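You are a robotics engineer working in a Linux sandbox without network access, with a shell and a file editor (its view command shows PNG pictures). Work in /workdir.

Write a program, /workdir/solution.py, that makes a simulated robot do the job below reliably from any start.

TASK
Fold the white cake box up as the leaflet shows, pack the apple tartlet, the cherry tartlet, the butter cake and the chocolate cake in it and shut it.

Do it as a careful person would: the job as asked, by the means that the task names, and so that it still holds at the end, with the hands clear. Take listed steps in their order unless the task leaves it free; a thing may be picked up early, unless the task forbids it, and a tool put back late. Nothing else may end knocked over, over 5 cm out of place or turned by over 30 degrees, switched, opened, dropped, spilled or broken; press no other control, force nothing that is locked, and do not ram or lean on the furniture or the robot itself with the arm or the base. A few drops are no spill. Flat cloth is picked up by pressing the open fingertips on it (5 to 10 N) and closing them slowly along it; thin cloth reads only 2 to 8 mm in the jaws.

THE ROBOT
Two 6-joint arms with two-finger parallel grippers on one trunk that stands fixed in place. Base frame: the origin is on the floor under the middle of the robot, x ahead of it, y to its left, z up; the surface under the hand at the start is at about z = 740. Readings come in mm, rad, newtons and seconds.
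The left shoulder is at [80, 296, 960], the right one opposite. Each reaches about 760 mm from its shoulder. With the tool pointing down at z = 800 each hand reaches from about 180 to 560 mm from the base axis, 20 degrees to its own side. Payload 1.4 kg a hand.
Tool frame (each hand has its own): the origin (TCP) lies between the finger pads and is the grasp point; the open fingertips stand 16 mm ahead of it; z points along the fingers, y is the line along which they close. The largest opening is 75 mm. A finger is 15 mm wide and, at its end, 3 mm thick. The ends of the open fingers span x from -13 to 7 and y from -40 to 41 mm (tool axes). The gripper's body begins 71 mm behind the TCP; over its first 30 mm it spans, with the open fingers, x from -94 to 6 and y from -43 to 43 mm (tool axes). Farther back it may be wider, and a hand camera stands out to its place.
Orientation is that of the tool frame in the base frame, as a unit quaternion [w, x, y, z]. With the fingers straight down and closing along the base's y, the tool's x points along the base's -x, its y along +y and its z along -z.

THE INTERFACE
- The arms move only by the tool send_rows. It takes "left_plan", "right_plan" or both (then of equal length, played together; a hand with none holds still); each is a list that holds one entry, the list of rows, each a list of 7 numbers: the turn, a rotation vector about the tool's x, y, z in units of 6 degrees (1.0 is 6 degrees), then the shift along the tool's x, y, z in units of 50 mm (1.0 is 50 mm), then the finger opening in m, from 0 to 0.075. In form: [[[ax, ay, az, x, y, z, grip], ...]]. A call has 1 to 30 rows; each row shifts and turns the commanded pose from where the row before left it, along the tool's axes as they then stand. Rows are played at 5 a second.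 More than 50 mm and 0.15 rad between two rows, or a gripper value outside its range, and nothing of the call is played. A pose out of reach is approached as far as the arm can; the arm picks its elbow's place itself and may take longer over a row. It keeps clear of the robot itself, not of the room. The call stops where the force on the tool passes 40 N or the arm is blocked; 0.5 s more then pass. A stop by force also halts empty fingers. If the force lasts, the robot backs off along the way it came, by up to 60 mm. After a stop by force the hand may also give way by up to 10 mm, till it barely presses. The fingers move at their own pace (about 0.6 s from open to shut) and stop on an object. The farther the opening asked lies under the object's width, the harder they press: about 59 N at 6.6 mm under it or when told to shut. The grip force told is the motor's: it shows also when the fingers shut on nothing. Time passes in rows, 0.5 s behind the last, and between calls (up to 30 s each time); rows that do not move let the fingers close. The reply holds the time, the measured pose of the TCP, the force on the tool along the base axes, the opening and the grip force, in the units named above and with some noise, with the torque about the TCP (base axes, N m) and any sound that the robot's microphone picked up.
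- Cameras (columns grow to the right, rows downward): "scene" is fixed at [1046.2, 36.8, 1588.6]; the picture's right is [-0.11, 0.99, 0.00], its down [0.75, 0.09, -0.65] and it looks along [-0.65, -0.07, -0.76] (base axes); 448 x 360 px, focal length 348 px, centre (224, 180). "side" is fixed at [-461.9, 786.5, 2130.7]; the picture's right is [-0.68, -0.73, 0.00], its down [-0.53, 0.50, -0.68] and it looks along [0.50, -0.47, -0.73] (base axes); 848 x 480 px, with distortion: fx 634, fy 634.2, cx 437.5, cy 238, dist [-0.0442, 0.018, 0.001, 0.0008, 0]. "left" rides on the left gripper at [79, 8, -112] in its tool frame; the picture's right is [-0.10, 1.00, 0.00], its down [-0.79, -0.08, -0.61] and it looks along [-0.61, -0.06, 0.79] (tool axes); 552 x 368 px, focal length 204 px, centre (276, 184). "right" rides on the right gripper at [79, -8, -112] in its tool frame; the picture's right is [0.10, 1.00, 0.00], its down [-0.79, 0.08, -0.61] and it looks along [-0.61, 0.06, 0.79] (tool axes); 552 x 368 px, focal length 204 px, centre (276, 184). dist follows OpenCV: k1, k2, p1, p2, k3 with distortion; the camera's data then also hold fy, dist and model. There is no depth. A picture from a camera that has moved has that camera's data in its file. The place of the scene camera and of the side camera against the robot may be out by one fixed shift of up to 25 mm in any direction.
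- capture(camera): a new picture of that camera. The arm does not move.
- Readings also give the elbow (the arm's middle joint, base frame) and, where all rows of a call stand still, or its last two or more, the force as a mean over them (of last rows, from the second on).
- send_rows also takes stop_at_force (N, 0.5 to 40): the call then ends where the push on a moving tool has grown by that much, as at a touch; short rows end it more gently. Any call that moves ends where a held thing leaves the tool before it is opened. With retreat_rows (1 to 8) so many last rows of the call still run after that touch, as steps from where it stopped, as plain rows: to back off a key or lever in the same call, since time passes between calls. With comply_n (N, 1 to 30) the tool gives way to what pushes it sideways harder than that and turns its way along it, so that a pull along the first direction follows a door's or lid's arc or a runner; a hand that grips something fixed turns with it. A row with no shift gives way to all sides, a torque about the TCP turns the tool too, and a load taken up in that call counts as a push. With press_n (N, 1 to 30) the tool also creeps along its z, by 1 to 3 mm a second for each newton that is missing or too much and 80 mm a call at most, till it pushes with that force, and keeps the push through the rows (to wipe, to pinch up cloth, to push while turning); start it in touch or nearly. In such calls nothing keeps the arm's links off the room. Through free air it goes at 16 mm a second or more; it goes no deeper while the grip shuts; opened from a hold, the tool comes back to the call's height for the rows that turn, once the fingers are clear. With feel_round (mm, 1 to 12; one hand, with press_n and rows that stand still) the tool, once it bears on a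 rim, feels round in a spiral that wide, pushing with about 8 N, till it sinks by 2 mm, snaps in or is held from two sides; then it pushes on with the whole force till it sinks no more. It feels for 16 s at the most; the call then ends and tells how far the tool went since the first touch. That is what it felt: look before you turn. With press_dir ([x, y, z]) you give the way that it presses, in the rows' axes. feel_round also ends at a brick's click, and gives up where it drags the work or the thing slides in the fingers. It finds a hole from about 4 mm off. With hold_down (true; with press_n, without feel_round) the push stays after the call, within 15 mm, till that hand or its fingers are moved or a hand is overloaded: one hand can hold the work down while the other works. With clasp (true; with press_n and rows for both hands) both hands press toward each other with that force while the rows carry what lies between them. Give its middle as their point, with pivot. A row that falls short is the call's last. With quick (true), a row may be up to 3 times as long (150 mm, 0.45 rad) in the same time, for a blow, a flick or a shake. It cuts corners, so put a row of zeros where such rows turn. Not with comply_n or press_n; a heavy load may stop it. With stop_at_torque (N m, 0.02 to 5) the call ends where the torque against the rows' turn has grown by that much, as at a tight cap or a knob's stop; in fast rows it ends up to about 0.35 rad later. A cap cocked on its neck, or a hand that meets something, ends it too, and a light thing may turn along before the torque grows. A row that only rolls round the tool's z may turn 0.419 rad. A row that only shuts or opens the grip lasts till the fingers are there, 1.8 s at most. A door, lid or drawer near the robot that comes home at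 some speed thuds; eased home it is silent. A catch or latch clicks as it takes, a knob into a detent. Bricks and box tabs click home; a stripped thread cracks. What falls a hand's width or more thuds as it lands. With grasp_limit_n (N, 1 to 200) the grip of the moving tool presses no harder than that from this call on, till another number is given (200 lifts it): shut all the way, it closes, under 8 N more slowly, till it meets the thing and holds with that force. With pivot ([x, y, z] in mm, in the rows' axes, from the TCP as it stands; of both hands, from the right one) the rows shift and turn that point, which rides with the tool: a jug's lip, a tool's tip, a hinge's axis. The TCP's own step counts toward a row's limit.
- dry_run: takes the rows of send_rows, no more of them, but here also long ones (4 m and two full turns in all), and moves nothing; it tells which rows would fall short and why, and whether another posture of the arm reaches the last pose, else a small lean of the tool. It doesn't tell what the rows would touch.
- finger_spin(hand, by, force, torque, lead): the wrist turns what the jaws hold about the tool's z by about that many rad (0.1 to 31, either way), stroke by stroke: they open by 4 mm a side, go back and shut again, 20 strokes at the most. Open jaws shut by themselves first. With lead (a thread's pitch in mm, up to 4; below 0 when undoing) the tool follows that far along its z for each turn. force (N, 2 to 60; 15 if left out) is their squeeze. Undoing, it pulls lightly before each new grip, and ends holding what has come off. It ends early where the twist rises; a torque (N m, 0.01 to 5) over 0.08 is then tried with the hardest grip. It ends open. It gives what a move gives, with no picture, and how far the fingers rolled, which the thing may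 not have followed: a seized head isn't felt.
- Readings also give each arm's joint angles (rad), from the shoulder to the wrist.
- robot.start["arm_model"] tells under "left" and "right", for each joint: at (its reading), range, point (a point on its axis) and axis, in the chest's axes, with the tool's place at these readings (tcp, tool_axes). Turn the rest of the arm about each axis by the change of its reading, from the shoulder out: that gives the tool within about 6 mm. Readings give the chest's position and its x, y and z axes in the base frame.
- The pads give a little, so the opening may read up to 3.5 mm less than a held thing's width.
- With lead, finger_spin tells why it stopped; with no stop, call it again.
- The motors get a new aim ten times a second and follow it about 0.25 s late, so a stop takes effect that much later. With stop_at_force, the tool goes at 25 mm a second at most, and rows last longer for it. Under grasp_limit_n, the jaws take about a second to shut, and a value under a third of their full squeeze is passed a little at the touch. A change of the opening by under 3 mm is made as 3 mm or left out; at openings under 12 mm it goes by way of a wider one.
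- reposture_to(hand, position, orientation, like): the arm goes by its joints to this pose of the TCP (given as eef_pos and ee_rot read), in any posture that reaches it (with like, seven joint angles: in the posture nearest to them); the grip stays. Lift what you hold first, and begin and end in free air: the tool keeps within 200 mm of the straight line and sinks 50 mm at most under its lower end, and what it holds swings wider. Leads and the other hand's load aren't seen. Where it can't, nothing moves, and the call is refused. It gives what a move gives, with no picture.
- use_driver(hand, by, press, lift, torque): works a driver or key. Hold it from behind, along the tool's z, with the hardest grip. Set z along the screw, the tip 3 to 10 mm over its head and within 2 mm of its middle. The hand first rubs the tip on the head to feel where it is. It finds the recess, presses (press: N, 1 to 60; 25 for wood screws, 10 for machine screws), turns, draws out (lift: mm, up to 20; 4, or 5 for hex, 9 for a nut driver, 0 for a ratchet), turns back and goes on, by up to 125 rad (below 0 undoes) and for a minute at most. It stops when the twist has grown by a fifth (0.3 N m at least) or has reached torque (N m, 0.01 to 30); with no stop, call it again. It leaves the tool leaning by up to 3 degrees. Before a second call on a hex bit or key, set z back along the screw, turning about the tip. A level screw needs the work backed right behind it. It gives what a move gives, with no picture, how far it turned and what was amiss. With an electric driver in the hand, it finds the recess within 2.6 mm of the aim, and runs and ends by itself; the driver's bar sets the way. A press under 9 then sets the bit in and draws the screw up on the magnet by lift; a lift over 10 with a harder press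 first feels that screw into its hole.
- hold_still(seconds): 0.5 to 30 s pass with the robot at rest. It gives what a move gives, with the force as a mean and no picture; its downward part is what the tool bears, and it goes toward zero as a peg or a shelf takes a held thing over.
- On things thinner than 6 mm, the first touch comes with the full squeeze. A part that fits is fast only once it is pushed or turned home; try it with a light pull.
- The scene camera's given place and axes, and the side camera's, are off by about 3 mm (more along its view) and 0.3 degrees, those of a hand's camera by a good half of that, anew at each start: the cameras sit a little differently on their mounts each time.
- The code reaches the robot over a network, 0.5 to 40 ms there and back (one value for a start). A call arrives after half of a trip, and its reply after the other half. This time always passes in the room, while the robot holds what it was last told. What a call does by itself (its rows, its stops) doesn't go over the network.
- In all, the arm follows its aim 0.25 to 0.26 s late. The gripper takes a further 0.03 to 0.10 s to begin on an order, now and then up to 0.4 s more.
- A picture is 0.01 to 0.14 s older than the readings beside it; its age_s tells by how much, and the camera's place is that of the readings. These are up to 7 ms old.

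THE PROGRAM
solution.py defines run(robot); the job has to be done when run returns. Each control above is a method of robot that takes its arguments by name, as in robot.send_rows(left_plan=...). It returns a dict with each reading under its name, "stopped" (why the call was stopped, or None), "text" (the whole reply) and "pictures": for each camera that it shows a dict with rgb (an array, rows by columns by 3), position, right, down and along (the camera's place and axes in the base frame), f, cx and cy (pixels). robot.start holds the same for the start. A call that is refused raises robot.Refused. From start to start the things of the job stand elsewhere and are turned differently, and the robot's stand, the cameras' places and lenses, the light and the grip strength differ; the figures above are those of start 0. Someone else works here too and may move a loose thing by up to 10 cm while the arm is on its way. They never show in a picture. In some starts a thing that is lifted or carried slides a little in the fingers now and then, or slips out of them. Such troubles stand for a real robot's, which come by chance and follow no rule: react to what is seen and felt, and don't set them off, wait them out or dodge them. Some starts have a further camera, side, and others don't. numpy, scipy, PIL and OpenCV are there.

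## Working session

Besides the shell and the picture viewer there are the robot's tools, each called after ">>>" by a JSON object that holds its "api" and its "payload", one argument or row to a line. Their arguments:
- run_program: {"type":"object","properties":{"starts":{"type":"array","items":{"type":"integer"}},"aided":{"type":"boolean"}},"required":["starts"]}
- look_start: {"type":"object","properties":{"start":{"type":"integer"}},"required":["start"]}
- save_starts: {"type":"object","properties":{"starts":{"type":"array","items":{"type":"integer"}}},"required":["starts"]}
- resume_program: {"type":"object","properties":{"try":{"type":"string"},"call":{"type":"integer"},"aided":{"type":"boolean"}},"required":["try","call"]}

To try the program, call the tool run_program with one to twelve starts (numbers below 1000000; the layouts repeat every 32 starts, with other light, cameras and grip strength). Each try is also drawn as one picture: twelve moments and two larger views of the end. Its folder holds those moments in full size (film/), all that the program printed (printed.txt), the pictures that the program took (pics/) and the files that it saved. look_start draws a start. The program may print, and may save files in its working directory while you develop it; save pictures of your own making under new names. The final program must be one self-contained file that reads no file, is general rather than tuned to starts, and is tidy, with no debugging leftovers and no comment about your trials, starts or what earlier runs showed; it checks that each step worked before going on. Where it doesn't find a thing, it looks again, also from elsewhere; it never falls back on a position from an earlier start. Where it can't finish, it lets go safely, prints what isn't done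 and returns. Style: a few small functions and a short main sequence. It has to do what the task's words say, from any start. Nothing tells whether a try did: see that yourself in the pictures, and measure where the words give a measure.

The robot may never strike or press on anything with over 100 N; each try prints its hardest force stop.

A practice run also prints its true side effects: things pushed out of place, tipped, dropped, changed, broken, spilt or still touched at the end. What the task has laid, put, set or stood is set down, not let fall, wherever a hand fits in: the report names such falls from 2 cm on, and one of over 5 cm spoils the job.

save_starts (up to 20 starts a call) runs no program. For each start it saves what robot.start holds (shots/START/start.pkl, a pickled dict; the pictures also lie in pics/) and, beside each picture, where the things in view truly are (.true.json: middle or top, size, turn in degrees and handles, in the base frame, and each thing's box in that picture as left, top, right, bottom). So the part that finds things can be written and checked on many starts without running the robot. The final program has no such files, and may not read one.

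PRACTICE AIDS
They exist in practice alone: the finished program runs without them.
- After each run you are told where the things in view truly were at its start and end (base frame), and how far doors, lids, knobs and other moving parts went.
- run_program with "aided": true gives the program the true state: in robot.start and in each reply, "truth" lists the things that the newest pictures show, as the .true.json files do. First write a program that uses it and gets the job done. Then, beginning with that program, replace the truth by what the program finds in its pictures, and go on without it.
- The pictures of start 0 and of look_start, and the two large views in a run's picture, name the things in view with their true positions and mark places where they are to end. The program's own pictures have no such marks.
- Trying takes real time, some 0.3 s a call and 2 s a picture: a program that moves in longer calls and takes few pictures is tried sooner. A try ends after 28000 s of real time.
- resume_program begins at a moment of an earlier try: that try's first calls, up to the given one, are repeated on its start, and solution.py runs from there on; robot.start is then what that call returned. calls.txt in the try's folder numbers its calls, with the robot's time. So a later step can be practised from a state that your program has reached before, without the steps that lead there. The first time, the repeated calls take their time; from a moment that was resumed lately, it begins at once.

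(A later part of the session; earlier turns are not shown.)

```bash
cd /workdir && cat src/a_geo.py src/b_box.py src/c_arm.py
```

```text
import itertools
import re

import cv2
import numpy as np

# Lengths are in mm, angles in degrees (joints: rad), forces in N. Poses are 4 x 4 matrices.
TABLE = 740.0
X, Y, Z = EYE = np.eye(3)
DOWN = np.diag([-1.0, 1, -1])
TIP = np.array([1.0, 0, 16])


class Trouble(Exception):
    """A step did not work out."""


def rot(v):
    return cv2.Rodrigues(np.asarray(v, float))[0]


def rotvec(R):
    return cv2.Rodrigues(np.ascontiguousarray(R))[0].ravel()


def turn(axis, degrees):
    return rot(np.radians(degrees) * np.asarray(axis, float))


def pose(p, R=EYE):
    T = np.eye(4)
    T[:3, :3], T[:3, 3] = R, p
    return T


def on_table(x, y, yaw=0):
    return pose([x, y, TABLE], turn(Z, yaw))


def swing(point, axis, degrees):
    """The motion that turns about an axis through a point."""
    R = turn(axis, degrees)
    return pose((EYE - R) @ point, R)


def inv(T):
    return pose(-T[:3, :3].T @ T[:3, 3], T[:3, :3].T)


def apply(T, points):
    return np.asarray(points) @ T[:3, :3].T + T[:3, 3]


def nudge(T, v):
    return T @ pose(v[:3], rot(np.radians(v[3:6])))


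def gap(A, B):
    """The nudge that takes pose A to pose B."""
    D = inv(A) @ B
    return np.r_[D[:3, 3], np.degrees(rotvec(D[:3, :3]))]


def line(A, B, step=15.0, angle=5.0):
    d = gap(A, B)
    n = int(max(np.linalg.norm(d[:3]) / step, np.linalg.norm(d[3:]) / angle)) + 1
    return [nudge(A, d * (k + 1) / n) for k in range(n)]


def square(M):
    u, _, vt = np.linalg.svd(np.array(M, float))
    return u @ vt


def unit(v):
    return np.asarray(v, float) / np.linalg.norm(v)


def wrap(degrees):
    return (degrees + 180) % 360 - 180


def tool_at(place, R, tip=TIP):
    """The tool's pose with orientation R and its point tip at the place given."""
    return pose(np.asarray(place, float) - R @ tip, R)


def backed(T, by):
    return T @ pose([0, 0, -by])


def block(T, low, high):
    """An obstacle: the cuboid between two corners in the frame T."""
    low, high = np.array(low, float), np.array(high, float)
    return np.c_[inv(T @ pose((low + high) / 2))[:3], (high - low) / 2]


def room(balls, blocks):
    """Least distance between balls (x, y, z, radius) and blocks."""
    blocks = np.reshape(blocks, (-1, 3, 5))
    d = np.abs(blocks[:, :, :3] @ balls[:, :3].T + blocks[:, :, 3:4]) - blocks[:, :, 4:]
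    return (np.linalg.norm(np.maximum(d, 0), axis=1) + np.minimum(d.max(1), 0) - balls[:, 3]).min(initial=1e3)


def apart(a, b):
    """Least distance between two sets of balls."""
    return (np.linalg.norm(a[:, None, :3] - b[:, :3], axis=2) - a[:, 3:] - b[:, 3]).min()


# The blank in its own frame: origin under the middle of the floor, x to the right side, y to the lid.
def mirrored(half):
    return half + [(-x, y) for x, y in half[::-1]]


def blank():
    """Each panel's parent, a point and the axis of its crease, and its outline."""
    panels = {
        'floor': (None, None, None, mirrored([(86.5, -74), (86.5, 74)])),
        'front': ('floor', -74 * Y, -X, mirrored([(86.5, -121), (86.5, -74)])),
        'top': ('front', -121 * Y, -X, mirrored([(83.5, -128), (83.5, -121)])),
        'inner': ('top', -128 * Y, -X, mirrored([(30, -171.5), (31, -174.5), (64, -174.5), (65, -171.5), (81.3, -171.5), (83.7, -128)])),
        'back': ('floor', 74 * Y, X, mirrored([(86.5, 74), (86.5, 120.7)])),
        'lid': ('back', 120.7 * Y, X, mirrored([(83, 120.7), (83, 259)])),
        'flap': ('lid', 259 * Y, X, mirrored([(77.5, 259), (66, 297.5)])),
    }
    for hand, s in SIGN.items():
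        side = hand + ' side'
        for name, parent, point, axis, outline in (
            (side, 'floor', s * 86.5 * X, -s * Y, [(86.5, -70.7), (134, -70.7), (134, 70.7), (86.5, 70.7)]),
            (hand + ' front ear', side, -70.7 * Y, -X, [(88.5, -129.5), (122, -129.5), (132, -111), (132, -70.7), (88.5, -70.7)]),
            (hand + ' back ear', side, 70.7 * Y, X, [(89, 70.7), (132, 70.7), (132, 105), (122, 124), (89, 124)]),
            (hand + ' wing', 'lid', s * 82 * X, -s * Y, [(82, 124.5), (98, 133.5), (111, 150), (121.5, 170), (121.5, 237), (82, 252)]),
        ):
            panels[name] = parent, point, axis, [(s * x, y) for x, y in outline][::s]
    return panels


SIGN = {'right': 1, 'left': -1}
OPPOSITE = {'right': 'left', 'left': 'right'}
PANELS = blank()
SLOTS = [[(s * 47.5 + a, -67 + b) for a, b in ((-18.3, -2.2), (-18.3, 2.2), (18.3, 2.2), (18.3, -2.2))] for s in (1, -1)]
SKIN = 1.5
MOVES = 'dx', 'dy', 'lift', 'spin', 'roll', 'pitch'


def panel_poses(box, state):
    """A state holds the creases' angles, and how the floor is moved from its place: dx, dy, lift, spin, roll (right end up), pitch (back end up)."""
    dx, dy, lift, spin, roll, pitch = (state.get(key, 0) for key in MOVES)
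    poses = {'floor': box @ pose([dx, dy, lift + SKIN], turn(Z, spin)) @ swing(-86.5 * np.sign(roll) * X, -Y, roll) @ swing(-74 * np.sign(pitch) * Y, X, pitch)}
    for name, (parent, point, axis, _) in PANELS.items():
        if parent:
            poses[name] = poses[parent] @ swing(point, axis, state.get(name, 0))
    return poses


def sweep(*stops, step=5.0):
    """The states on the way through the stops; each stop names only what changes."""
    states = [stops[0]]
    for stop in stops[1:]:
        last = states[-1]
        change = {key: stop[key] - last.get(key, 0) for key in stop}
        n = int(max(abs(by) / (3 if key in MOVES[:3] else 1) for key, by in change.items()) / step) + 1
        states += [{**last, **{key: stop[key] - by * (n - 1 - k) / n for key, by in change.items()}} for k in range(n)]
    return states


def bricks():
    """The panels as blocks in the flat blank. A wing tapers, so it takes three."""
    for name, (_, point, _, outline) in PANELS.items():
        s = np.sign(outline[0][0])
        for corners in [[(s * 82, a), (s * x, b)] for x, a, b in ((94, 127, 250), (107, 138, 245), (121.5, 160, 240))] if 'wing' in name else [outline]:
            yield name, block(np.eye(4), [*np.min(corners, 0), -SKIN], [*np.max(corners, 0), SKIN])


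BRICK_NAMES, BRICKS = (np.array(column) for column in zip(*bricks()))


def panel_blocks(box, angles):
    poses = {name: inv(T) for name, T in panel_poses(box, angles).items()}
    return np.dstack([BRICKS[:, :, :4] @ [poses[name] for name in BRICK_NAMES], BRICKS[:, :, 4]])


def finger_balls():
    balls = []
    for h, thick in ((1, 2.2), (8, 3.7), (16, 5.4), (25, 7.3), (35, 9.5), (47, 15), (60, 23), (72, 28)):
        for x in np.linspace(6 - thick / 2, min(-4 - h, 30 - 1.6 * h) + thick / 2, 2 + h // 14):
            balls += [(x, s * thick / 2, 16 - h, thick / 2) for s in (1, -1)]
    return np.array(balls)


FINGERS = finger_balls()
HAND = np.array([(79, 0, -112, 24), (42, 0, -115, 12), (12, 0, -115, 12), (-44, -38, -125, 27), (-44, 38, -125, 27), (-44, 0, -140, 34)]
                + [(x, y, -82, 17) for x in (-78, -44, -10) for y in (-28, 0, 28)], float)
JAWS = np.array([(x, s * y, z, 12) for s in (1, -1) for x, y, z in ((-86, 52, -56), (-45, 52, -42), (-4, 56, -52), (-5, 44, 8))], float)
# The links' balls: how far along the link from its joint, how far out from it, radius.
LINKS = {3: np.array([(70, 0, 34), (60, 70, 30), (83, 72, 30), (0, 0, 48)]),
         2: np.array([(220, 8, 41), (155, 30, 36), (90, 37, 42), (20, 30, 60)]),
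         1: np.array([(along, 0, 42) for along in (200, 150, 100, 50, 0)])}
STAND = [block(np.eye(4), (-90, -430, 790), (165, 430, 851)), block(np.eye(4), (-120, -80, 0), (60, 80, 1600))]


class Arm:
    """One arm: its kinematics, how far it truly is from its readings, and the rows that steer it."""

    # The unknown errors: joint offsets, sag per N m, play of the wrist, gain of two joints, base pose,
    # camera mount, and what is left over at a single picture.
    SPREAD = np.r_[1, 1.5, 1.5, 2.5, 2.5, 4, 0.07, 0.1, 0.3, 0.4, 0.3, 1.0, 0.5, 4, 4, 4, 0.6, 1, 0.3, np.repeat([1.7, 0.2, 0.9, 0.2], 3)]
    TYPICAL = np.r_[np.zeros(6), 0.03, 0.05, 0.5, 0.5, 0.25, np.zeros(20)]
    STIFFNESS = np.array([80, 80, 80, 10, 10, 10])
    MASS = np.array([0, 1.5, 1.0, 0.47, 0.37, 0.55])
    FRICTION = np.radians([0.18, 0.7, 0.5, 0.33, 0.38, 0.42])
    DROOP = np.radians([0, 0.3, -0.3, 0, 0, 0])

    def __init__(self, start, name):
        model = start['arm_model'][name]
        self.name = name
        self.used = [i for i, a in enumerate(model['axis']) if np.any(a)]
        chest = pose(start['chest position'], square(start['chest axes']).T)
        self.at, self.range, point, axis = (np.array(model[k], float)[self.used] for k in ('at', 'range', 'point', 'axis'))
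        self.point, self.axis = apply(chest, point), np.array([chest[:3, :3] @ unit(a) for a in axis])
        self.point[4] = self.point[5] + self.axis[5] * (self.axis[5] @ (self.point[4] - self.point[5]))
        self.tool = chest @ pose(model['tcp'], square(model['tool_axes']).T)
        self.errors = self.TYPICAL.copy()
        self.hear(start)
        self.rebase()
        self.grip = self.width

    def chain(self, q):
        """The tool's pose as it is read, and the joints' places and axes."""
        R, p, points, axes = EYE, np.zeros(3), np.zeros((6, 3)), np.zeros((6, 3))
        for i in range(6):
            points[i], axes[i] = R @ self.point[i] + p, R @ self.axis[i]
            R = R @ rot(self.axis[i] * (q[i] - self.at[i]))
            p = points[i] - R @ self.point[i]
        return pose(p, R) @ self.tool, points, axes

    def solve(self, T):
        """The joint angles for a pose, not checked against their ranges."""
        across, bend, roll = self.axis[[1, 4, 5]]
        out = np.cross(across, Z)
        flat = lambda v: complex(v @ out, v[2])
        M = T @ inv(self.tool)
        wrist = apply(M, self.point[4]) - self.point[0]
        yaw = np.angle(complex(wrist @ out, wrist @ across))
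        R = rot(-yaw * Z) @ M[:3, :3]
        tilt = np.arccos(np.clip(R @ roll @ across, -1, 1)) - np.arccos(roll @ across)
        tilt *= -np.sign(np.cross(bend, roll) @ across)
        pitch = np.angle(flat(rot(tilt * bend) @ roll) / flat(R @ roll))
        rest = rot(-tilt * bend) @ rot(-pitch * across) @ R
        spin = np.arctan2(np.cross(bend, rest @ bend) @ roll, bend @ rest @ bend)
        shoulder, upper, fore, last = (flat(v) for v in np.diff(self.point[:5], axis=0))
        reach = flat(rot(-yaw * Z) @ wrist) - shoulder - last * np.exp(-1j * pitch)
        elbow = np.arccos(np.clip((abs(reach) ** 2 - abs(upper) ** 2 - abs(fore) ** 2) / (2 * abs(upper * fore)), -1, 1))
        fold = elbow + np.angle(fore / upper)
        lift = np.angle((upper + fore * np.exp(-1j * fold)) / reach)
        return np.radians(wrap(np.degrees(self.at + [yaw * self.axis[0, 2], lift, fold, pitch - lift - fold, tilt, spin])))

    def slack(self, q):
        """Degrees left to the nearest joint limit or to a stretched elbow."""
        return np.degrees(min((q - self.range[:, 0]).min(), (self.range[:, 1] - q).min(), q[2] - 0.45))

    def bend(self, q, x):
        """How far the joints truly are from their readings q, given the errors x."""
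        T, points, axes = self.chain(q)
        middles = np.r_[(points[:-1] + points[1:]) / 2, [apply(T, [-40, 0, -100])]]
        arms = np.cumsum((self.MASS[:, None] * middles)[::-1], 0)[::-1] - np.cumsum(self.MASS[::-1])[::-1, None] * points
        load = 9.81e-3 * (arms[:, 0] * axes[:, 1] - arms[:, 1] * axes[:, 0])
        d = x[:6].copy()
        d[1:5] += x[6:10] * load[1:5]
        d[3] += x[10] * np.tanh(load[3] / 0.05)
        d[[0, 4]] += x[11:13] * (q[[0, 4]] - [0.5, 1.57])
        return np.radians(d)

    def base(self, x):
        return nudge(pose(self.point[0]), x[13:19]) @ pose(-self.point[0])

    def true(self, q=None, x=None):
        """Where the tool truly is at the readings q."""
        q, x = self.q if q is None else q, self.errors if x is None else x
        return nudge(self.base(x) @ self.chain(q + self.bend(q, x))[0], x[25:31])

    def joints(self, T):
        """The readings at which the tool truly is at T."""
        x = self.errors
        real = self.solve(inv(self.base(x)) @ T @ inv(nudge(np.eye(4), x[25:31])))
        return real - self.bend(real, x)

    def balls(self, q, width, T=None):
        """As balls: the fingers, the rest of the arm, and the arm with the room that the robot keeps for open fingers."""
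        T, (_, points, axes) = self.true(q) if T is None else T, self.chain(q)
        fingers = FINGERS[:, :3] + np.sign(FINGERS[:, 1:2]) * Y * width / 2
        body = [np.c_[apply(T, HAND[:, :3]), HAND[:, 3]]]
        for joint, link in LINKS.items():
            along = unit(points[joint + 1] - points[joint])
            body.append(np.c_[points[joint] + link[:, :2] @ [along, np.cross(along, axes[joint])], link[:, 2]])
        return np.c_[apply(T, fingers), FINGERS[:, 3]], np.vstack(body), np.vstack([np.c_[apply(T, JAWS[:, :3]), JAWS[:, 3]], *body])

    def hear(self, reply):
        w, *v = reply[self.name + '_ee_rot']
        self.read = pose(reply[self.name + '_eef_pos'], rot(2 * np.arctan2(np.linalg.norm(v), w) * unit(v)))
        self.q = (np.array(reply[self.name + '_joint angles'])[self.used] + self.solve(self.read)) / 2
        self.width, self.force = reply[self.name + '_width'], np.array(reply[self.name + '_force'])

    def rebase(self):
        self.sent, self.aim, self.lead = self.read, self.q, np.zeros(6)

    def settle(self):
        """In free air: if the joints are not where they were sent, work out again what the robot was last told."""
        if np.any(np.abs(self.q - self.aim) > 2 * self.FRICTION + 0.006):
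            self.sent = self.chain(self.q + self.lead * self.FRICTION - self.DROOP)[0]
            return False
        return True

    def lag(self, way):
        """The push along a direction that the tips lack to reach their aim."""
        T, points, axes = self.chain(self.q)
        levers = np.cross(axes, apply(T, TIP) - points) @ way
        return levers @ (self.aim - self.q) / (levers ** 2 @ (1e-3 / self.STIFFNESS))

    def give(self, q, push):
        """How far the joints must be sent beyond q for the tips to push as asked."""
        T, points, axes = self.chain(q)
        return np.cross(axes, apply(T, TIP) - points) @ push / 1000 / self.STIFFNESS

    def strength(self, q, way):
        """The hardest push along a direction for which the robot does not yet take the arm for blocked."""
        give = self.give(q, way)
        return min(0.18 / np.abs(give).max(), 140 / np.linalg.norm(gap(self.chain(q)[0], self.chain(q + give)[0])[:3]))

    def row(self, q, grip, push):
        """The row that takes the joints to q. It leads them by what friction holds back and by the push."""
        self.lead = np.clip(self.lead + (q - self.aim) / 0.006, -1, 1)
        self.aim, self.grip = q, grip
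        d = gap(self.sent, self.chain(np.clip(q + self.lead * self.FRICTION - self.DROOP + self.give(q, push), *self.range.T))[0])
        d /= max(1, np.linalg.norm(d[:3]) / 49, np.linalg.norm(d[3:]) / 8.5)
        self.sent = nudge(self.sent, d)
        return [*map(float, d[3:] / 6), *map(float, d[:3] / 50), float(np.clip(grip, 0, 75) / 1000)]
```

```bash
cd /workdir && cat src/e_rig.py src/dbg.py
```

```text
NO_PUSH = np.zeros(3)
TOP = block(np.eye(4), (100, -2000, 600), (2000, 2000, TABLE))
AMPLE = 20.0


class Rig:
    """Both arms, what is known of the box and of the things round it, and moves that keep clear of them."""

    def __init__(self, robot):
        self.robot = robot
        self.arms = [Arm(robot.start, name) for name in SIGN]
        self.place, self.angles, self.things = np.zeros(3), {}, {}
        self.cover = np.diag(np.r_[10, 10, 3, Arm.SPREAD, Arm.SPREAD] ** 2)
        self.holder = None
        self.random = np.random.default_rng(0)

    @property
    def box(self):
        return on_table(*self.place)

    def other(self, arm):
        return self.arms[arm is self.arms[0]]

    def scene(self, without=(), box=None, **angles):
        """The box's panels as blocks, with some creases at other angles."""
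        blocks = panel_blocks(self.box if box is None else box, {**self.angles, **angles})
        return blocks, blocks[[name not in without for name in BRICK_NAMES]]

    def margin(self, arm, q, width, scene, others, T=None):
        """How freely the arm stands at q, in mm; below 0 it cannot stand there."""
        slack = 2.5 * arm.slack(q)
        if slack < 0:
            return slack - 50
        fingers, body, hull = arm.balls(q, width, T)
        things = [*STAND, *self.things.values()]
        return min(slack, room(body, [TOP, *things, *scene[0]]) - 5, room(fingers, things) - 3, 4 * room(fingers, scene[1]),
                   4 * (min(fingers[:, 2] - fingers[:, 3]) - TABLE + 7), apart(body[:len(HAND)], body[len(HAND) + 4:]) + 10,
                   room(hull, STAND) - 10, apart(hull, others) - 15 if len(others) else AMPLE)

    def body(self, arm, q=None, push=NO_PUSH):
        q = arm.aim if q is None else q
        return arm.balls(q + arm.give(q, push), 0)[2]

    def swept(self, option):
        """The balls of an option's arm at all its stations: where they are, and where they are sent to make their push."""
        arm, _, stations = option[:3]
        return (np.vstack([self.body(arm, arm.joints(s[0])) for s in stations]),
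                np.vstack([self.body(arm, arm.joints(s[0]), *s[3:]) for s in stations]))

    def ranked(self, options, others=(), keep=1, least=0):
        """The best of the options (arm, cost, [(pose, opening, scene)], details) that have the least margin asked, with their scores."""
        best = []
        for option in sorted(options, key=lambda o: o[1]):
            arm, cost, stations = option[:3]
            bar, margin = best[-1][0] if len(best) == keep else -np.inf, AMPLE
            for T, width, scene, *_ in stations[-1:] + stations[:-1]:
                if margin - cost <= bar or margin < least:
                    break
                margin = min(margin, self.margin(arm, arm.joints(T), width, scene, others, T))
            if margin >= least and margin - cost > bar:
                best = sorted(best + [(margin - cost, option)], key=lambda b: -b[0])[:keep]
        return best

    def play(self, plans, **options):
        """Run each arm in plans through its steps (joint angles, opening, push); tell whether all were played."""
        while all(plans.values()):
            sent, rows = {arm: [(arm.sent, arm.aim)] for arm in plans}, {arm: [] for arm in plans}
            for arm, steps in plans.items():
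                for step in steps[:30]:
                    rows[arm].append(arm.row(*step))
                    sent[arm].append((arm.sent, arm.aim))
            self.reply = self.robot.send_rows(**{arm.name + '_plan': [rows[arm]] for arm in plans}, **options)
            for arm in self.arms:
                arm.hear(self.reply)
            short = re.search(r'row (\d+).*short by ([\d.]+) mm', ' '.join(str(self.reply[key]) for key in self.reply if 'out of reach' in key))
            done = 30
            if self.reply['stopped']:
                log('STOP', self.reply['stopped'])
                for arm in plans:
                    arm.rebase()
                slid = re.search(r'row (\d+).*left the tool', self.reply['stopped'])
                if not slid:
                    return False
                done = int(slid[1]) - 1
            elif short:
                log('SHORT', short[0])
                for arm in plans:
                    (before, arm.aim), (after, _) = sent[arm][int(short[1]) - 1:][:2]
                    step = gap(before, after)
                    arm.sent = nudge(before, step * max(0, 1 - float(short[2]) / (np.linalg.norm(step[:3]) + 0.1)))
                return False
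            plans = {arm: steps[done:] for arm, steps in plans.items()}
        return True

    def together(self, moves, **options):
        """Move each arm in moves through its (poses, openings, pushes)."""
        plans = {arm: list(zip(map(arm.joints, poses), np.broadcast_to(arm.grip if grip is None else grip, len(poses)), np.broadcast_to(push, (len(poses), 3))))
                 for arm, (poses, grip, push) in moves.items()}
        if not self.play(plans, **options):
            raise Trouble('an arm was stopped')

    def move(self, arm, poses, grip=None, push=NO_PUSH, **options):
        self.together({arm: (poses, grip, push)}, **options)

    def go(self, arm, T, grip=None, push=NO_PUSH, step=15.0, **options):
        self.move(arm, line(arm.true(arm.aim), T, step), grip, push, **options)

    def route(self, arm, goal, width):
        """Joint angles along a free way to the goal: straight if possible, else by way of higher places."""
        scene, others = self.scene(), self.body(self.other(arm))
        margin = lambda q: self.margin(arm, q, width, scene, others)
        ends = [(arm.true(q)[:3, 3], q, margin(q)) for q in (arm.aim, goal)]

        def leg(a, b):
            n = int(max(np.abs(b - a).max() / 0.12, np.abs(b - a)[:5].sum() / 0.16, np.abs(b - a)[:3].sum() / 0.075)) + 1
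            return np.linspace(a, b, n + 1)[1:]

        def free(q):
            at = arm.true(q)[:3, 3]
            return margin(q) >= min(35, *(min(m, 15) - 2 + 0.2 * np.linalg.norm(at - p) for p, _, m in ends), 2.5 * arm.slack(q) - 0.1,
                                    *(apart(b[:len(HAND)], b[len(HAND) + 4:]) + 9 for b in [arm.balls(q, width)[1]]))

        def via(q, reach):
            T = pose(self.random.normal([-0.2 * reach, 0, reach], reach / 3)) @ arm.true(q)
            return arm.joints(nudge(T, np.r_[0, 0, 0, self.random.normal(0, reach / 8, 3)]))

        for attempt in range(150):
            a, b = (via(q, self.random.uniform(40, 90 + 3 * attempt)) for q in (arm.aim, goal))
            stops = [arm.aim, *([], [b], [a], [a, b])[min(attempt, 3)], goal]
            if min(map(arm.slack, stops[1:-1]), default=9) < 3:
                continue
            legs = [leg(*pair) for pair in zip(stops, stops[1:])]
            if all(free(q) for qs in legs for q in qs):
                return [q for qs in legs for q in (*qs, qs[-1])]
        raise Trouble(f'no free way for the {arm.name} arm')

    def travel(self, arm, T, grip=None):
        grip = arm.grip if grip is None else grip
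        if not self.play({arm: [(q, grip, NO_PUSH) for q in self.route(arm, arm.joints(T), grip)]}):
            raise Trouble(f'the {arm.name} arm was stopped on its way')
        if not arm.settle():
            log('RESYNC', arm.name, np.degrees(arm.q - arm.aim))
            self.play({arm: [(arm.aim, grip, NO_PUSH)] * 2})

    def park(self, arm):
        self.travel(arm, tool_at([270, -300 * SIGN[arm.name], TABLE + 190], DOWN))

    def snap(self, camera):
        reply = self.robot.capture(camera=camera)
        self.truth = reply.get('truth')
        return reply['pictures'][camera]

    def look(self, arm, moved=(0.5, 0.2), free={}, reaches=(12, 8, 5, 3, 3)):
        pic = self.snap(arm.name)
        n = len(Arm.SPREAD)
        own = np.arange(n) + 3 + n * self.arms.index(arm)
        arm.errors[25:] = 0
        self.cover[own[25:]] = self.cover[:, own[25:]] = 0
        self.cover[own[25:], own[25:]] = Arm.SPREAD[25:] ** 2
        self.cover[:3, :3] += np.diag(np.square([moved[0], moved[0], moved[1]]))
        mount = inv(arm.read) @ camera_pose(pic)

        def camera(x):
            return inv(on_table(*x[:3])) @ nudge(arm.true(x=x[own]) @ mount, x[own[19:25]])

        x = np.r_[self.place, self.arms[0].errors, self.arms[1].errors]
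        C = camera(x)
        J = np.zeros((6, len(x)))
        for i in (0, 1, 2, *own):
            J[:, i] = gap(C, camera(x + 0.01 * (np.arange(len(x)) == i))) / 0.01
        S = J @ self.cover @ J.T
        fit = fit_outline(pic, C, S, self.angles, free, reaches)
        record(self, pic, C, S, free, fit)
        if fit is None or fit['good'] < max(30, 0.6 * fit['seen'], 0.15 * fit['all']):
            return None
        K = self.cover @ J.T @ np.linalg.inv(S)
        new = x + K @ fit['x'][:6]
        new += K @ gap(camera(new), nudge(C, fit['x']))
        self.cover -= K @ (S - fit['cover'][:6, :6]) @ K.T
        self.place, self.arms[0].errors, self.arms[1].errors = new[:3], new[3:3 + n], new[3 + n:]
        self.angles = fit['angles']
        return fit


import pickle
np.set_printoptions(precision=1, suppress=True, linewidth=190)
def log(*a):
    print(*[round(float(v), 1) if isinstance(v, (float, np.floating)) else v for v in a], file=open('log.txt', 'a'))
NAMES = {'front wall': 'front', 'wall top': 'top', 'inner wall': 'inner', 'back wall': 'back', 'lid flap': 'flap', 'right lid wing': 'right wing', 'left lid wing': 'left wing'}
def true_angles(tr):
    return {NAMES.get(t['name'][15:], t['name'][15:]): t['now'] for t in tr or [] if 'now' in t}
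def true_box(tr):
    for t in tr or []:
        if t['name'] == 'white cake box': return np.array([*t['centre'], t['yaw'], t['tilt']])
def brief(a):
    return ' '.join(''.join(w[0] for w in k.split()) + ('' if ' ' in k else k[1:3]) + f'={v:.1f}' for k, v in sorted(a.items()) if abs(v) > 1.6)
def record(rig, pic, C, S, free, fit):
    n = rig.robot.calls
    pickle.dump(dict(pic=pic, C=C, S=S, free=free, angles=dict(rig.angles), truth=rig.truth, place=rig.place.copy()), open(f'look{n:03d}.pkl', 'wb'))
    ta = true_angles(rig.truth)
    log(f'  look{n}', *((fit['good'], fit['seen'], fit['all'], fit['x'][:6], ' '.join(f"{k}:{fit['angles'][k]:.1f}/{ta.get(k)}" for k in free)) if fit else ['none']))
def peek(rig, tag, arm, cam=None):
    rig.snap(cam or arm.name); B = inv(rig.box)
    a, c = apply(B @ arm.true(), TIP), apply(B @ arm.true(arm.aim), TIP)
    log(f' {rig.robot.calls}', tag, 'off', a - c, np.degrees(rotvec((B @ arm.true())[:3, :3] @ (B @ arm.true(arm.aim))[:3, :3].T)), 'F', B[:3, :3] @ arm.force, 'w', arm.width, rig.reply[arm.name + '_grip_force'], 'oF', B[:3, :3] @ rig.other(arm).force,
        '|', true_box(rig.truth), brief(true_angles(rig.truth)), *rig.robot.heard); rig.robot.heard.clear()
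def save(rig, name):
    d = {k: v for k, v in rig.__dict__.items() if k not in ('robot', 'reply')}
    d['arms'] = [a.__dict__ for a in rig.arms]; d['holder'] = rig.holder and rig.holder.name
    d['calls'] = rig.robot.calls
    pickle.dump(d, open(name + '.pkl', 'wb'))
    log('SAVED', name, 'at call', rig.robot.calls)
class Count:
    def __init__(self, robot, n=0):
        self.r, self.calls, self.start, self.Refused = robot, n, robot.start, robot.Refused
        self.heard = []
    def __getattr__(self, k):
        def f(**kw):
            self.calls += 1
            r = getattr(self.r, k)(**kw)
            self.heard += [f'{key}={v}' for key, v in r.items() if not key.startswith(('left', 'right', 'chest')) and key not in ('t', 'text', 'pictures', 'truth', 'stops so far', 'stopped') and v and not key.startswith('stopped')]
            return r
        return f
def load(robot, f):
    d = pickle.load(open('/workdir/runs/' + f + '.pkl', 'rb'))
    rig = Rig.__new__(Rig)
    rig.__dict__.update(d)
    rig.robot = robot and Count(robot, d['calls'])
    rig.arms = []
    for a in d['arms']:
        arm = Arm.__new__(Arm); arm.__dict__.update(a); rig.arms.append(arm)
    rig.holder = {a.name: a for a in rig.arms}.get(d['holder'])
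    rig.reply = robot and robot.start; rig.__dict__.setdefault('force', 0)
    return rig
def true_things(rig, start):
    import json, glob
    th = {t['name']: t for f in glob.glob(f'/workdir/shots/{start % 32}/pics/*.true.json') for t in json.load(open(f))['things']}
    rig.place = np.array([*th['white cake box']['centre'][:2], th['white cake box']['yaw']])
    for pair in (('apple tartlet', 'cherry tartlet'), ('butter cake', 'chocolate cake')):
        a, b = (np.array(th[n]['centre'][:2]) for n in pair)
        for n in pair: rig.things[n] = block(on_table(*th[n]['centre'][:2], np.degrees(np.arctan2(*(b - a)[::-1]))), (-26, -26, 0), (26, 26, 28))
        rig.things[pair[0] + ' board'] = block(on_table(*(a + b) / 2, np.degrees(np.arctan2(*(b - a)[::-1]))), (-85, -45, 0), (85, 45, 8))
def cheat(rig, cam='scene'):
    rig.snap(cam); a = true_angles(rig.truth); rig.angles.update(a); log('  cheat', true_box(rig.truth), brief(a))

def begin(robot):
    """A rig placed by the true positions of the layout that the start's truth matches."""
    import json, glob
    rig = Rig(Count(robot))
    tb = true_box(robot.start['truth'])
    def dist(n):
        for f in glob.glob(f'/workdir/shots/{n}/pics/*.true.json'):
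            b = true_box(json.load(open(f))['things'])
            if b is not None: return np.abs(b - tb).sum()
    rig.layout = min(range(32), key=dist)
    true_things(rig, rig.layout)
    return rig
def why(rig, option, others=()):
    arm, out = option[0], {}
    for i, (T, width, scene, *_) in enumerate(option[2]):
        q = arm.joints(T); fingers, body, hull = arm.balls(q, width, T); things = [*STAND, *rig.things.values()]
        sl = np.degrees(np.r_[np.minimum(q - arm.range[:, 0], arm.range[:, 1] - q), q[2] - 0.45])
        parts = {f'J{sl.argmin() + 1}': 2.5 * sl.min(), 'body-things': room(body, [TOP, *things]) - 5, 'body-box': room(body, scene[0]) - 5, 'fing-things': room(fingers, things) - 3, 'fing-box': 4 * room(fingers, scene[1]),
                 'fing-table': 4 * (min(fingers[:, 2] - fingers[:, 3]) - TABLE + 7), 'self': apart(body[:len(HAND)], body[len(HAND) + 4:]) + 10, 'stand': room(hull, STAND) - 10}
        if len(others): parts.update({'other': apart(hull, others) - 15})
        for k, v in parts.items():
            if v < out.get(k, (20,))[0]: out[k] = round(v), i
    return out
def whynot(rig, options, others=(), n=6):
    rows = [(o, why(rig, o, others)) for o in options]
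    rows.sort(key=lambda r: -min([v[0] for v in r[1].values()], default=20))
    for o, w in rows[:n]: print(o[0].name, round(o[1], 1), w)
    return [r[0] for r in rows]
```

```bash
cd /workdir && sed -n 1,260p src/f_ops.py
```

```text
STRADDLE = 34.0
DOUBLE = 'front', 'top', 'inner', 'right front ear', 'left front ear'
SPOTS = {'side': [(110, -35), (110, 0), (110, 35)], 'ear': [(112, 102), (109, 115)], 'wing': [(97, 195), (97, 220)],
         'flap': [(-40, 274), (0, 274), (40, 274)], 'inner': [(-50, -146), (0, -146), (50, -146)]}


def facing(normal, along, lean, flip):
    """A tool orientation that closes along normal and points along the other direction, leaned round normal."""
    y = flip * unit(normal)
    z = turn(unit(normal), lean) @ unit(along - y * (y @ along))
    return np.c_[np.cross(y, z), y, z]


FLOOR = list(itertools.product((-62, 0, 62), (-45, 0, 48)))


def sendable(rig, arm, q, force, others):
    body = rig.body(arm, q, -force * Z)
    return room(body, STAND) > 18 and apart(body, others) > 18


def presses(rig, arm, scenes, spots, force, others):
    """Ways for the shut fingers to hold the box down at one of the spots."""
    now = rig.scene()
    for (x, y), lean, way, yaw in itertools.product(spots, (0, 20, 35), (-70, -35, 0, 35, 70), (-90, -45, 0, 45, 90)):
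        if lean or not way:
            spot = apply(rig.box, [x, y, 3])
            home = unit((arm.point[0] - spot) * [1, 1, 0])
            R = turn(turn(Z, way) @ np.cross(Z, home), lean) @ turn(Z, yaw + np.degrees(np.arctan2(-home[1], -home[0]))) @ DOWN
            T = tool_at(spot + 5 * abs(R[2, 0]) * Z, R)
            q = arm.joints(T)
            if arm.slack(q) < 0:
                continue
            able = min(force, arm.strength(q, -Z))
            if able > 0.75 * force and sendable(rig, arm, q, able, others):
                yield arm, lean / 20 + force - able, [(pose(45 * Z) @ T, 0, now)] + [(pose(6 * Z) @ T, 0, scene) for scene in scenes], inv(rig.box) @ T, (x, y), able


def let_go(rig):
    arm, rig.holder = rig.holder, None
    if arm:
        rig.go(arm, arm.true(arm.aim))
        rig.go(arm, pose(45 * Z) @ arm.true(arm.aim))
    return arm


def whole(scene):
    """The scene for a hand that only holds the box down: it keeps well away from every raised panel."""
    blocks = scene[0].copy()
    blocks[np.abs(blocks[:, 2, 2]) < 0.97, :, 4] += 7
    return scene[0], blocks


def best_pair(rig, options, spots, force, least=0):
    """The best option for one hand that leaves room for the other to hold the box down, and that hold."""
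    options = list(options)
    alone = rig.ranked(options, keep=12, least=least)
    if not spots or not alone:
        return alone and (alone[0][1], None)
    holder = rig.holder
    if holder and not callable(spots) and rig.spot in spots and 0.75 * force < rig.force <= force and not least:
        for score, option in rig.ranked([o for o in options if o[0] is not holder], rig.body(holder), least=8):
            above = pose(6 * Z) @ holder.true(holder.aim)
            if score > alone[0][0] - 8 and min(rig.margin(holder, holder.aim, 0, whole(s[2]), [], above) for s in option[2]) > 5 and sendable(rig, holder, holder.aim, rig.force, rig.swept(option)[1]):
                return option, 'same'
    best, top = None, -np.inf
    for score, option in alone:
        if score > top + 1:
            arm, cost, stations = option[:3]
            swept, sent = rig.swept(option)
            holds = (h for h in spots() if h[0] is not arm) if callable(spots) else presses(rig, rig.other(arm), [whole(s[2]) for s in stations[::2]], spots, force, sent)
            for other, hold in rig.ranked(holds, swept, least=least):
                if min(score, other - cost) > top:
                    best, top = (option, hold), min(score, other - cost)
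    return best


def hold_down(rig, hold):
    holder, _, _, G, spot, force = hold
    rig.travel(holder, pose(45 * Z) @ rig.box @ G, 0)
    rig.look(holder)
    T = rig.box @ G
    down = [pose(up * Z) @ T for up in (35, 25, 16, 9, 4, 1)]
    rig.holder, rig.spot, rig.force = holder, spot, force
    rig.move(holder, down + [T] * 7, push=np.outer([0] * 7 + [0.1, 0.25, 0.45, 0.65, 0.85, 1], -force * Z))


def prepare(rig, what, ways, spots=(), force=15, wish=None):
    """Pick one of the ways to do a step, after moving the box if need be. The other hand holds it down at one of the spots, or is parked."""
    for attempt in range(3):
        pair = best_pair(rig, ways(), spots, force)
        if pair or not wish:
            break
        relocate(rig, wish, lambda: best_pair(rig, ways(), spots, force, 4 + 2 * attempt))
    if not pair:
        raise Trouble(f'no way to {what}')
    option, hold = pair
    log('plan', what, option[0].name, option[1], 'hold', hold if hold in (None, 'same') else hold[3] if callable(spots) else hold[4:])
    if callable(spots):
        let_go(rig)
        rig.park(option[0])
        return pair
    if hold != 'same':
        let_go(rig)
        rig.park(option[0] if hold else rig.other(option[0]))
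        if hold:
            hold_down(rig, hold)
    return option


def clearance(rig, state):
    """How far the blank is from the things round it."""
    points = np.vstack([apply(T, RIMS[name][0][::2]) for name, T in panel_poses(rig.box, state).items()])
    return room(np.c_[points, np.zeros(len(points))], [*STAND, *rig.things.values()])


def relocate(rig, wish, good):
    """Drag the box by a side to the free place nearest to the one wished for that is good for the next step."""
    start, least = rig.place, min(12, clearance(rig, rig.angles) - 1)
    steps = np.array(list(itertools.product(range(-3, 4), range(-7, 8), range(-3, 4))))
    for step in sorted(steps, key=lambda step: np.linalg.norm(step * (1, 0.6, 1))):
        goal = wish + step * (20, 25, 10)
        dx, dy = (inv(rig.box) @ on_table(*goal))[:2, 3]
        states = sweep(rig.angles, {'dx': dx, 'dy': dy, 'spin': wrap(goal[2] - start[2])})
        if clearance(rig, states[-1]) < 12 or any(clearance(rig, state) < least for state in states):
            continue
        rig.place = goal
        fine = good()
        rig.place = start
        ways = lambda: (way for hand in SIGN for way in pinching(rig, hand + ' side', states, range(-40, 41, 10)))
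        if fine and rig.ranked(ways()):
            log('plan move', start.round(), goal)
            grasp = prepare(rig, 'move the box', ways)
            pinch(rig, grasp, {grasp[3]: 3})
            dx, dy = (inv(rig.box) @ on_table(*goal))[:2, 3]
            follow(rig, grasp, {'dx': dx, 'dy': dy, 'spin': wrap(goal[2] - rig.place[2])})
            carried(rig, grasp)
            release(rig, grasp[0])
            rig.look(grasp[0], (4, 2)); peek(rig, 'moved', grasp[0])
            return
    raise Trouble('no good place for the box')


def viewing(rig, arm, target, distance, yaw):
    """Ways to look at a point from that far, with the hand turned by about yaw from the way to its base."""
    home = unit((arm.point[0] - target) * [1, 1, 0])
    sight, scene = turn(Y, -14) @ Z, rig.scene()
    for lean, more, extra in itertools.product(range(0, 51, 10), (0, -20, 20), (0, 50, 100)):
        R = turn(np.cross(Z, home), lean) @ turn(Z, yaw + more + np.degrees(np.arctan2(-home[1], -home[0]))) @ DOWN
        yield arm, lean / 5 + abs(more) / 10 + extra / 20, [(tool_at(target, R, HAND[0, :3] + (distance + extra) * sight), arm.grip, scene)]


def view(rig, arm, target, distance, yaw=0):
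    body = rig.body(rig.other(arm))
    for _, (_, _, stations) in rig.ranked(viewing(rig, arm, target, distance, yaw), body):
        rig.travel(arm, stations[0][0])
        return True
    return False


def calibrate(rig):
    for arm in rig.arms:
        rig.park(rig.other(arm))
        for distance, yaw in ((300, 0), (220, 55), (220, -55)):
            if view(rig, arm, rig.box[:3, 3], distance, yaw):
                rig.look(arm, reaches=(24, 16, 10, 6, 4, 3))


def tilted(rig, panel, by):
    """The state with the blank tipped up about a crease whose panel stays on the table."""
    s = np.sign(PANELS[panel][1][0])
    return {'roll': -s * by, panel: by}


def rubbing(rig, panel, edges, states, roll):
    """Ways for the inner face of one finger to take a point of a panel's edge along through the states."""
    width, out = 45, np.cross(Z, PANELS[panel][2])
    frames = [panel_poses(np.eye(4), {**rig.angles, **angles})[panel] for angles in states]
    picks = np.unique(np.linspace(0, len(states) - 1, 2 + len(states) // 15).astype(int))
    scenes = {k: rig.scene([panel, *PANELS][:1 if roll > 10 else None], **states[k]) for k in picks}
    finger = unit(Z + np.tan(np.radians(roll)) * out)
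    along = np.array([F[:3, :3] @ out for F in frames])
    past = np.cross(finger, along) @ PANELS[panel][2]
    inward = -np.where(past[:, None] > 0, along, finger)
    for arm, (cost, edge), lean, flip in itertools.product(rig.arms, enumerate(edges), (0, -15, 15, -30, 30, -42, 42), (1, -1)):
        R = facing(np.tan(np.radians(roll)) * Z - out, -Z, lean, flip)
        arc = np.array([apply(F, [*edge, -SKIN]) for F in frames])
        first = min((arc[0, 2] - 5 * abs(R[2, 0])) / finger[2], 12)
        overlap = np.interp(np.maximum.accumulate(past), (0, 0.4), (first, 12 - 5 * abs(R[2, 0])))
        path = [tool_at(p, R, TIP - flip * width / 2 * Y) for p in arc + overlap[:, None] * inward]
        stations = [(pose(14 * out + 30 * Z) @ path[0], 0), (pose(14 * out) @ path[0], 0)] + [(path[k], k) for k in scenes]
        yield arm, abs(lean) / 4 + cost, [(rig.box @ T, width, scenes[k]) for T, k in stations], path, out, along


def steer(rig, arm, rows):
    """Play rows of a pose and a push, both in the box's frame, and perhaps an opening."""
    poses, pushes, *widths = zip(*rows)
    return rig.move(arm, [rig.box @ T for T in poses], *widths, push=np.array(pushes) @ rig.box[:3, :3].T)


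def engage(rig, option, press, free={}):
    """Bring the fingertip down beside the panel's edge, and against it."""
    arm, _, stations, path, out, _ = option
    rig.travel(arm, stations[0][0], stations[0][1])
    rig.look(arm, free=free)
    steer(rig, arm, [(pose(off * out + up * Z) @ path[0], -inward * out - down * Z) for off, up, inward, down in (
        (13, 18, 0, 0), (12, 9, 0, 0), (12, 4, 0, 0), (12, 1, 0, 0), (11, 0, 0, 1.5), (7, 0, 1, 2), (3, 0, 1.5, 2),
        *((0, 0, part * press, 3) for part in (0.35, 0.55, 0.8, 1)))])
    peek(rig, 'edge', arm)


def pry(rig, panel, edges, spots, wish=None):
    """Hold a panel down and tip the rest of the blank up by the opposite edge, so that the panel stays a little raised."""
    hand, kind = panel.split()
    s, tilts = SIGN[hand], np.r_[0:6:0.75, 6:43:2]
    ways = lambda: rubbing(rig, f'{OPPOSITE[hand]} {kind}', [(-s * x, y) for x, y in edges], [tilted(rig, panel, by) for by in tilts], 8)
    option = prepare(rig, 'pry up the ' + panel, ways, [(s * x, y) for x, y in spots], 26, wish)
    arm, _, _, path, out, along = option
    engage(rig, option, 7)
    pushes = 1.2 * np.cross(PANELS[panel][2], -along) - 7 * along
    steer(rig, arm, list(zip(path, pushes))); peek(rig, 'top', arm)
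    down = path[:12:-1]
    steer(rig, arm, [(T, -press * out) for T, press in zip(down, np.linspace(6, 2, len(down)))]
          + [(pose(off * out - 2 * Z) @ path[12], NO_PUSH) for off in (0, 4, 10, 20, 35)])
    let_go(rig)
    rig.angles[panel] = 9
    rig.look(arm, (2, 1), {panel: 5}); peek(rig, 'pried', arm)


def bend(rig, panel, edges, spots, top, force, wish=None):
    """Push a raised panel over with a fingertip, well past upright, and let its crease set there."""
    s, axis = SIGN[panel.split()[0]], PANELS[panel][2]
    bends = np.r_[np.arange(rig.angles[panel], 40, 2.5), np.arange(top, max(40, rig.angles[panel]), -4)[::-1]]
    ways = lambda: rubbing(rig, panel, [(s * x, y) for x, y in edges], [{panel: a} for a in bends], 25)
    option = prepare(rig, 'bend the ' + panel, ways, [(s * x, y) for x, y in spots], 26, wish)
    arm, _, _, path, out, along = option
    engage(rig, option, 7)
    normal = np.cross(axis, along)
    ways = normal * np.interp(bends, (65, 90), (1, 1.33))[:, None] - along * np.interp(bends, (9, 65), (1.5, 0))[:, None]
    cuts = np.r_[0, np.searchsorted(bends, (60, 90, 120, 140)), len(bends)]
    for part in [*map(slice, cuts, cuts[1:]), slice(-1, None), slice(-1, None)]:
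        steer(rig, arm, list(zip(path[part], force * ways[part])))
        lag = arm.lag(rig.box[:3, :3] @ normal[part][-1])
        force += 0.6 * lag
        log('  at', bends[part][-1], 'lag', lag, 'force', force)
    peek(rig, 'bent', arm)
    rig.robot.hold_still(seconds=6)
    rest = KEEPS * top
    back = np.flatnonzero(bends > rest - 8)[::-2]
    steer(rig, arm, [(path[k], force * ways[k] * max(0, bends[k] - rest) / (top - rest)) for k in back]
          + [(pose(off * out + up * Z) @ path[back[-1]], NO_PUSH) for off, up in ((6, 4), (12, 15), (15, 30), (15, 45))])
    rig.angles[panel] = rest
    rig.look(arm, (2, 1), {panel: 8}); peek(rig, 'set', arm)


KEEPS = 0.59


def pinching(rig, panel, states, leans, spots=None, now=None, width=STRADDLE):
    """Ways to pinch a panel and follow it through the states. Shutting the fingers twists it to the first of them."""
```

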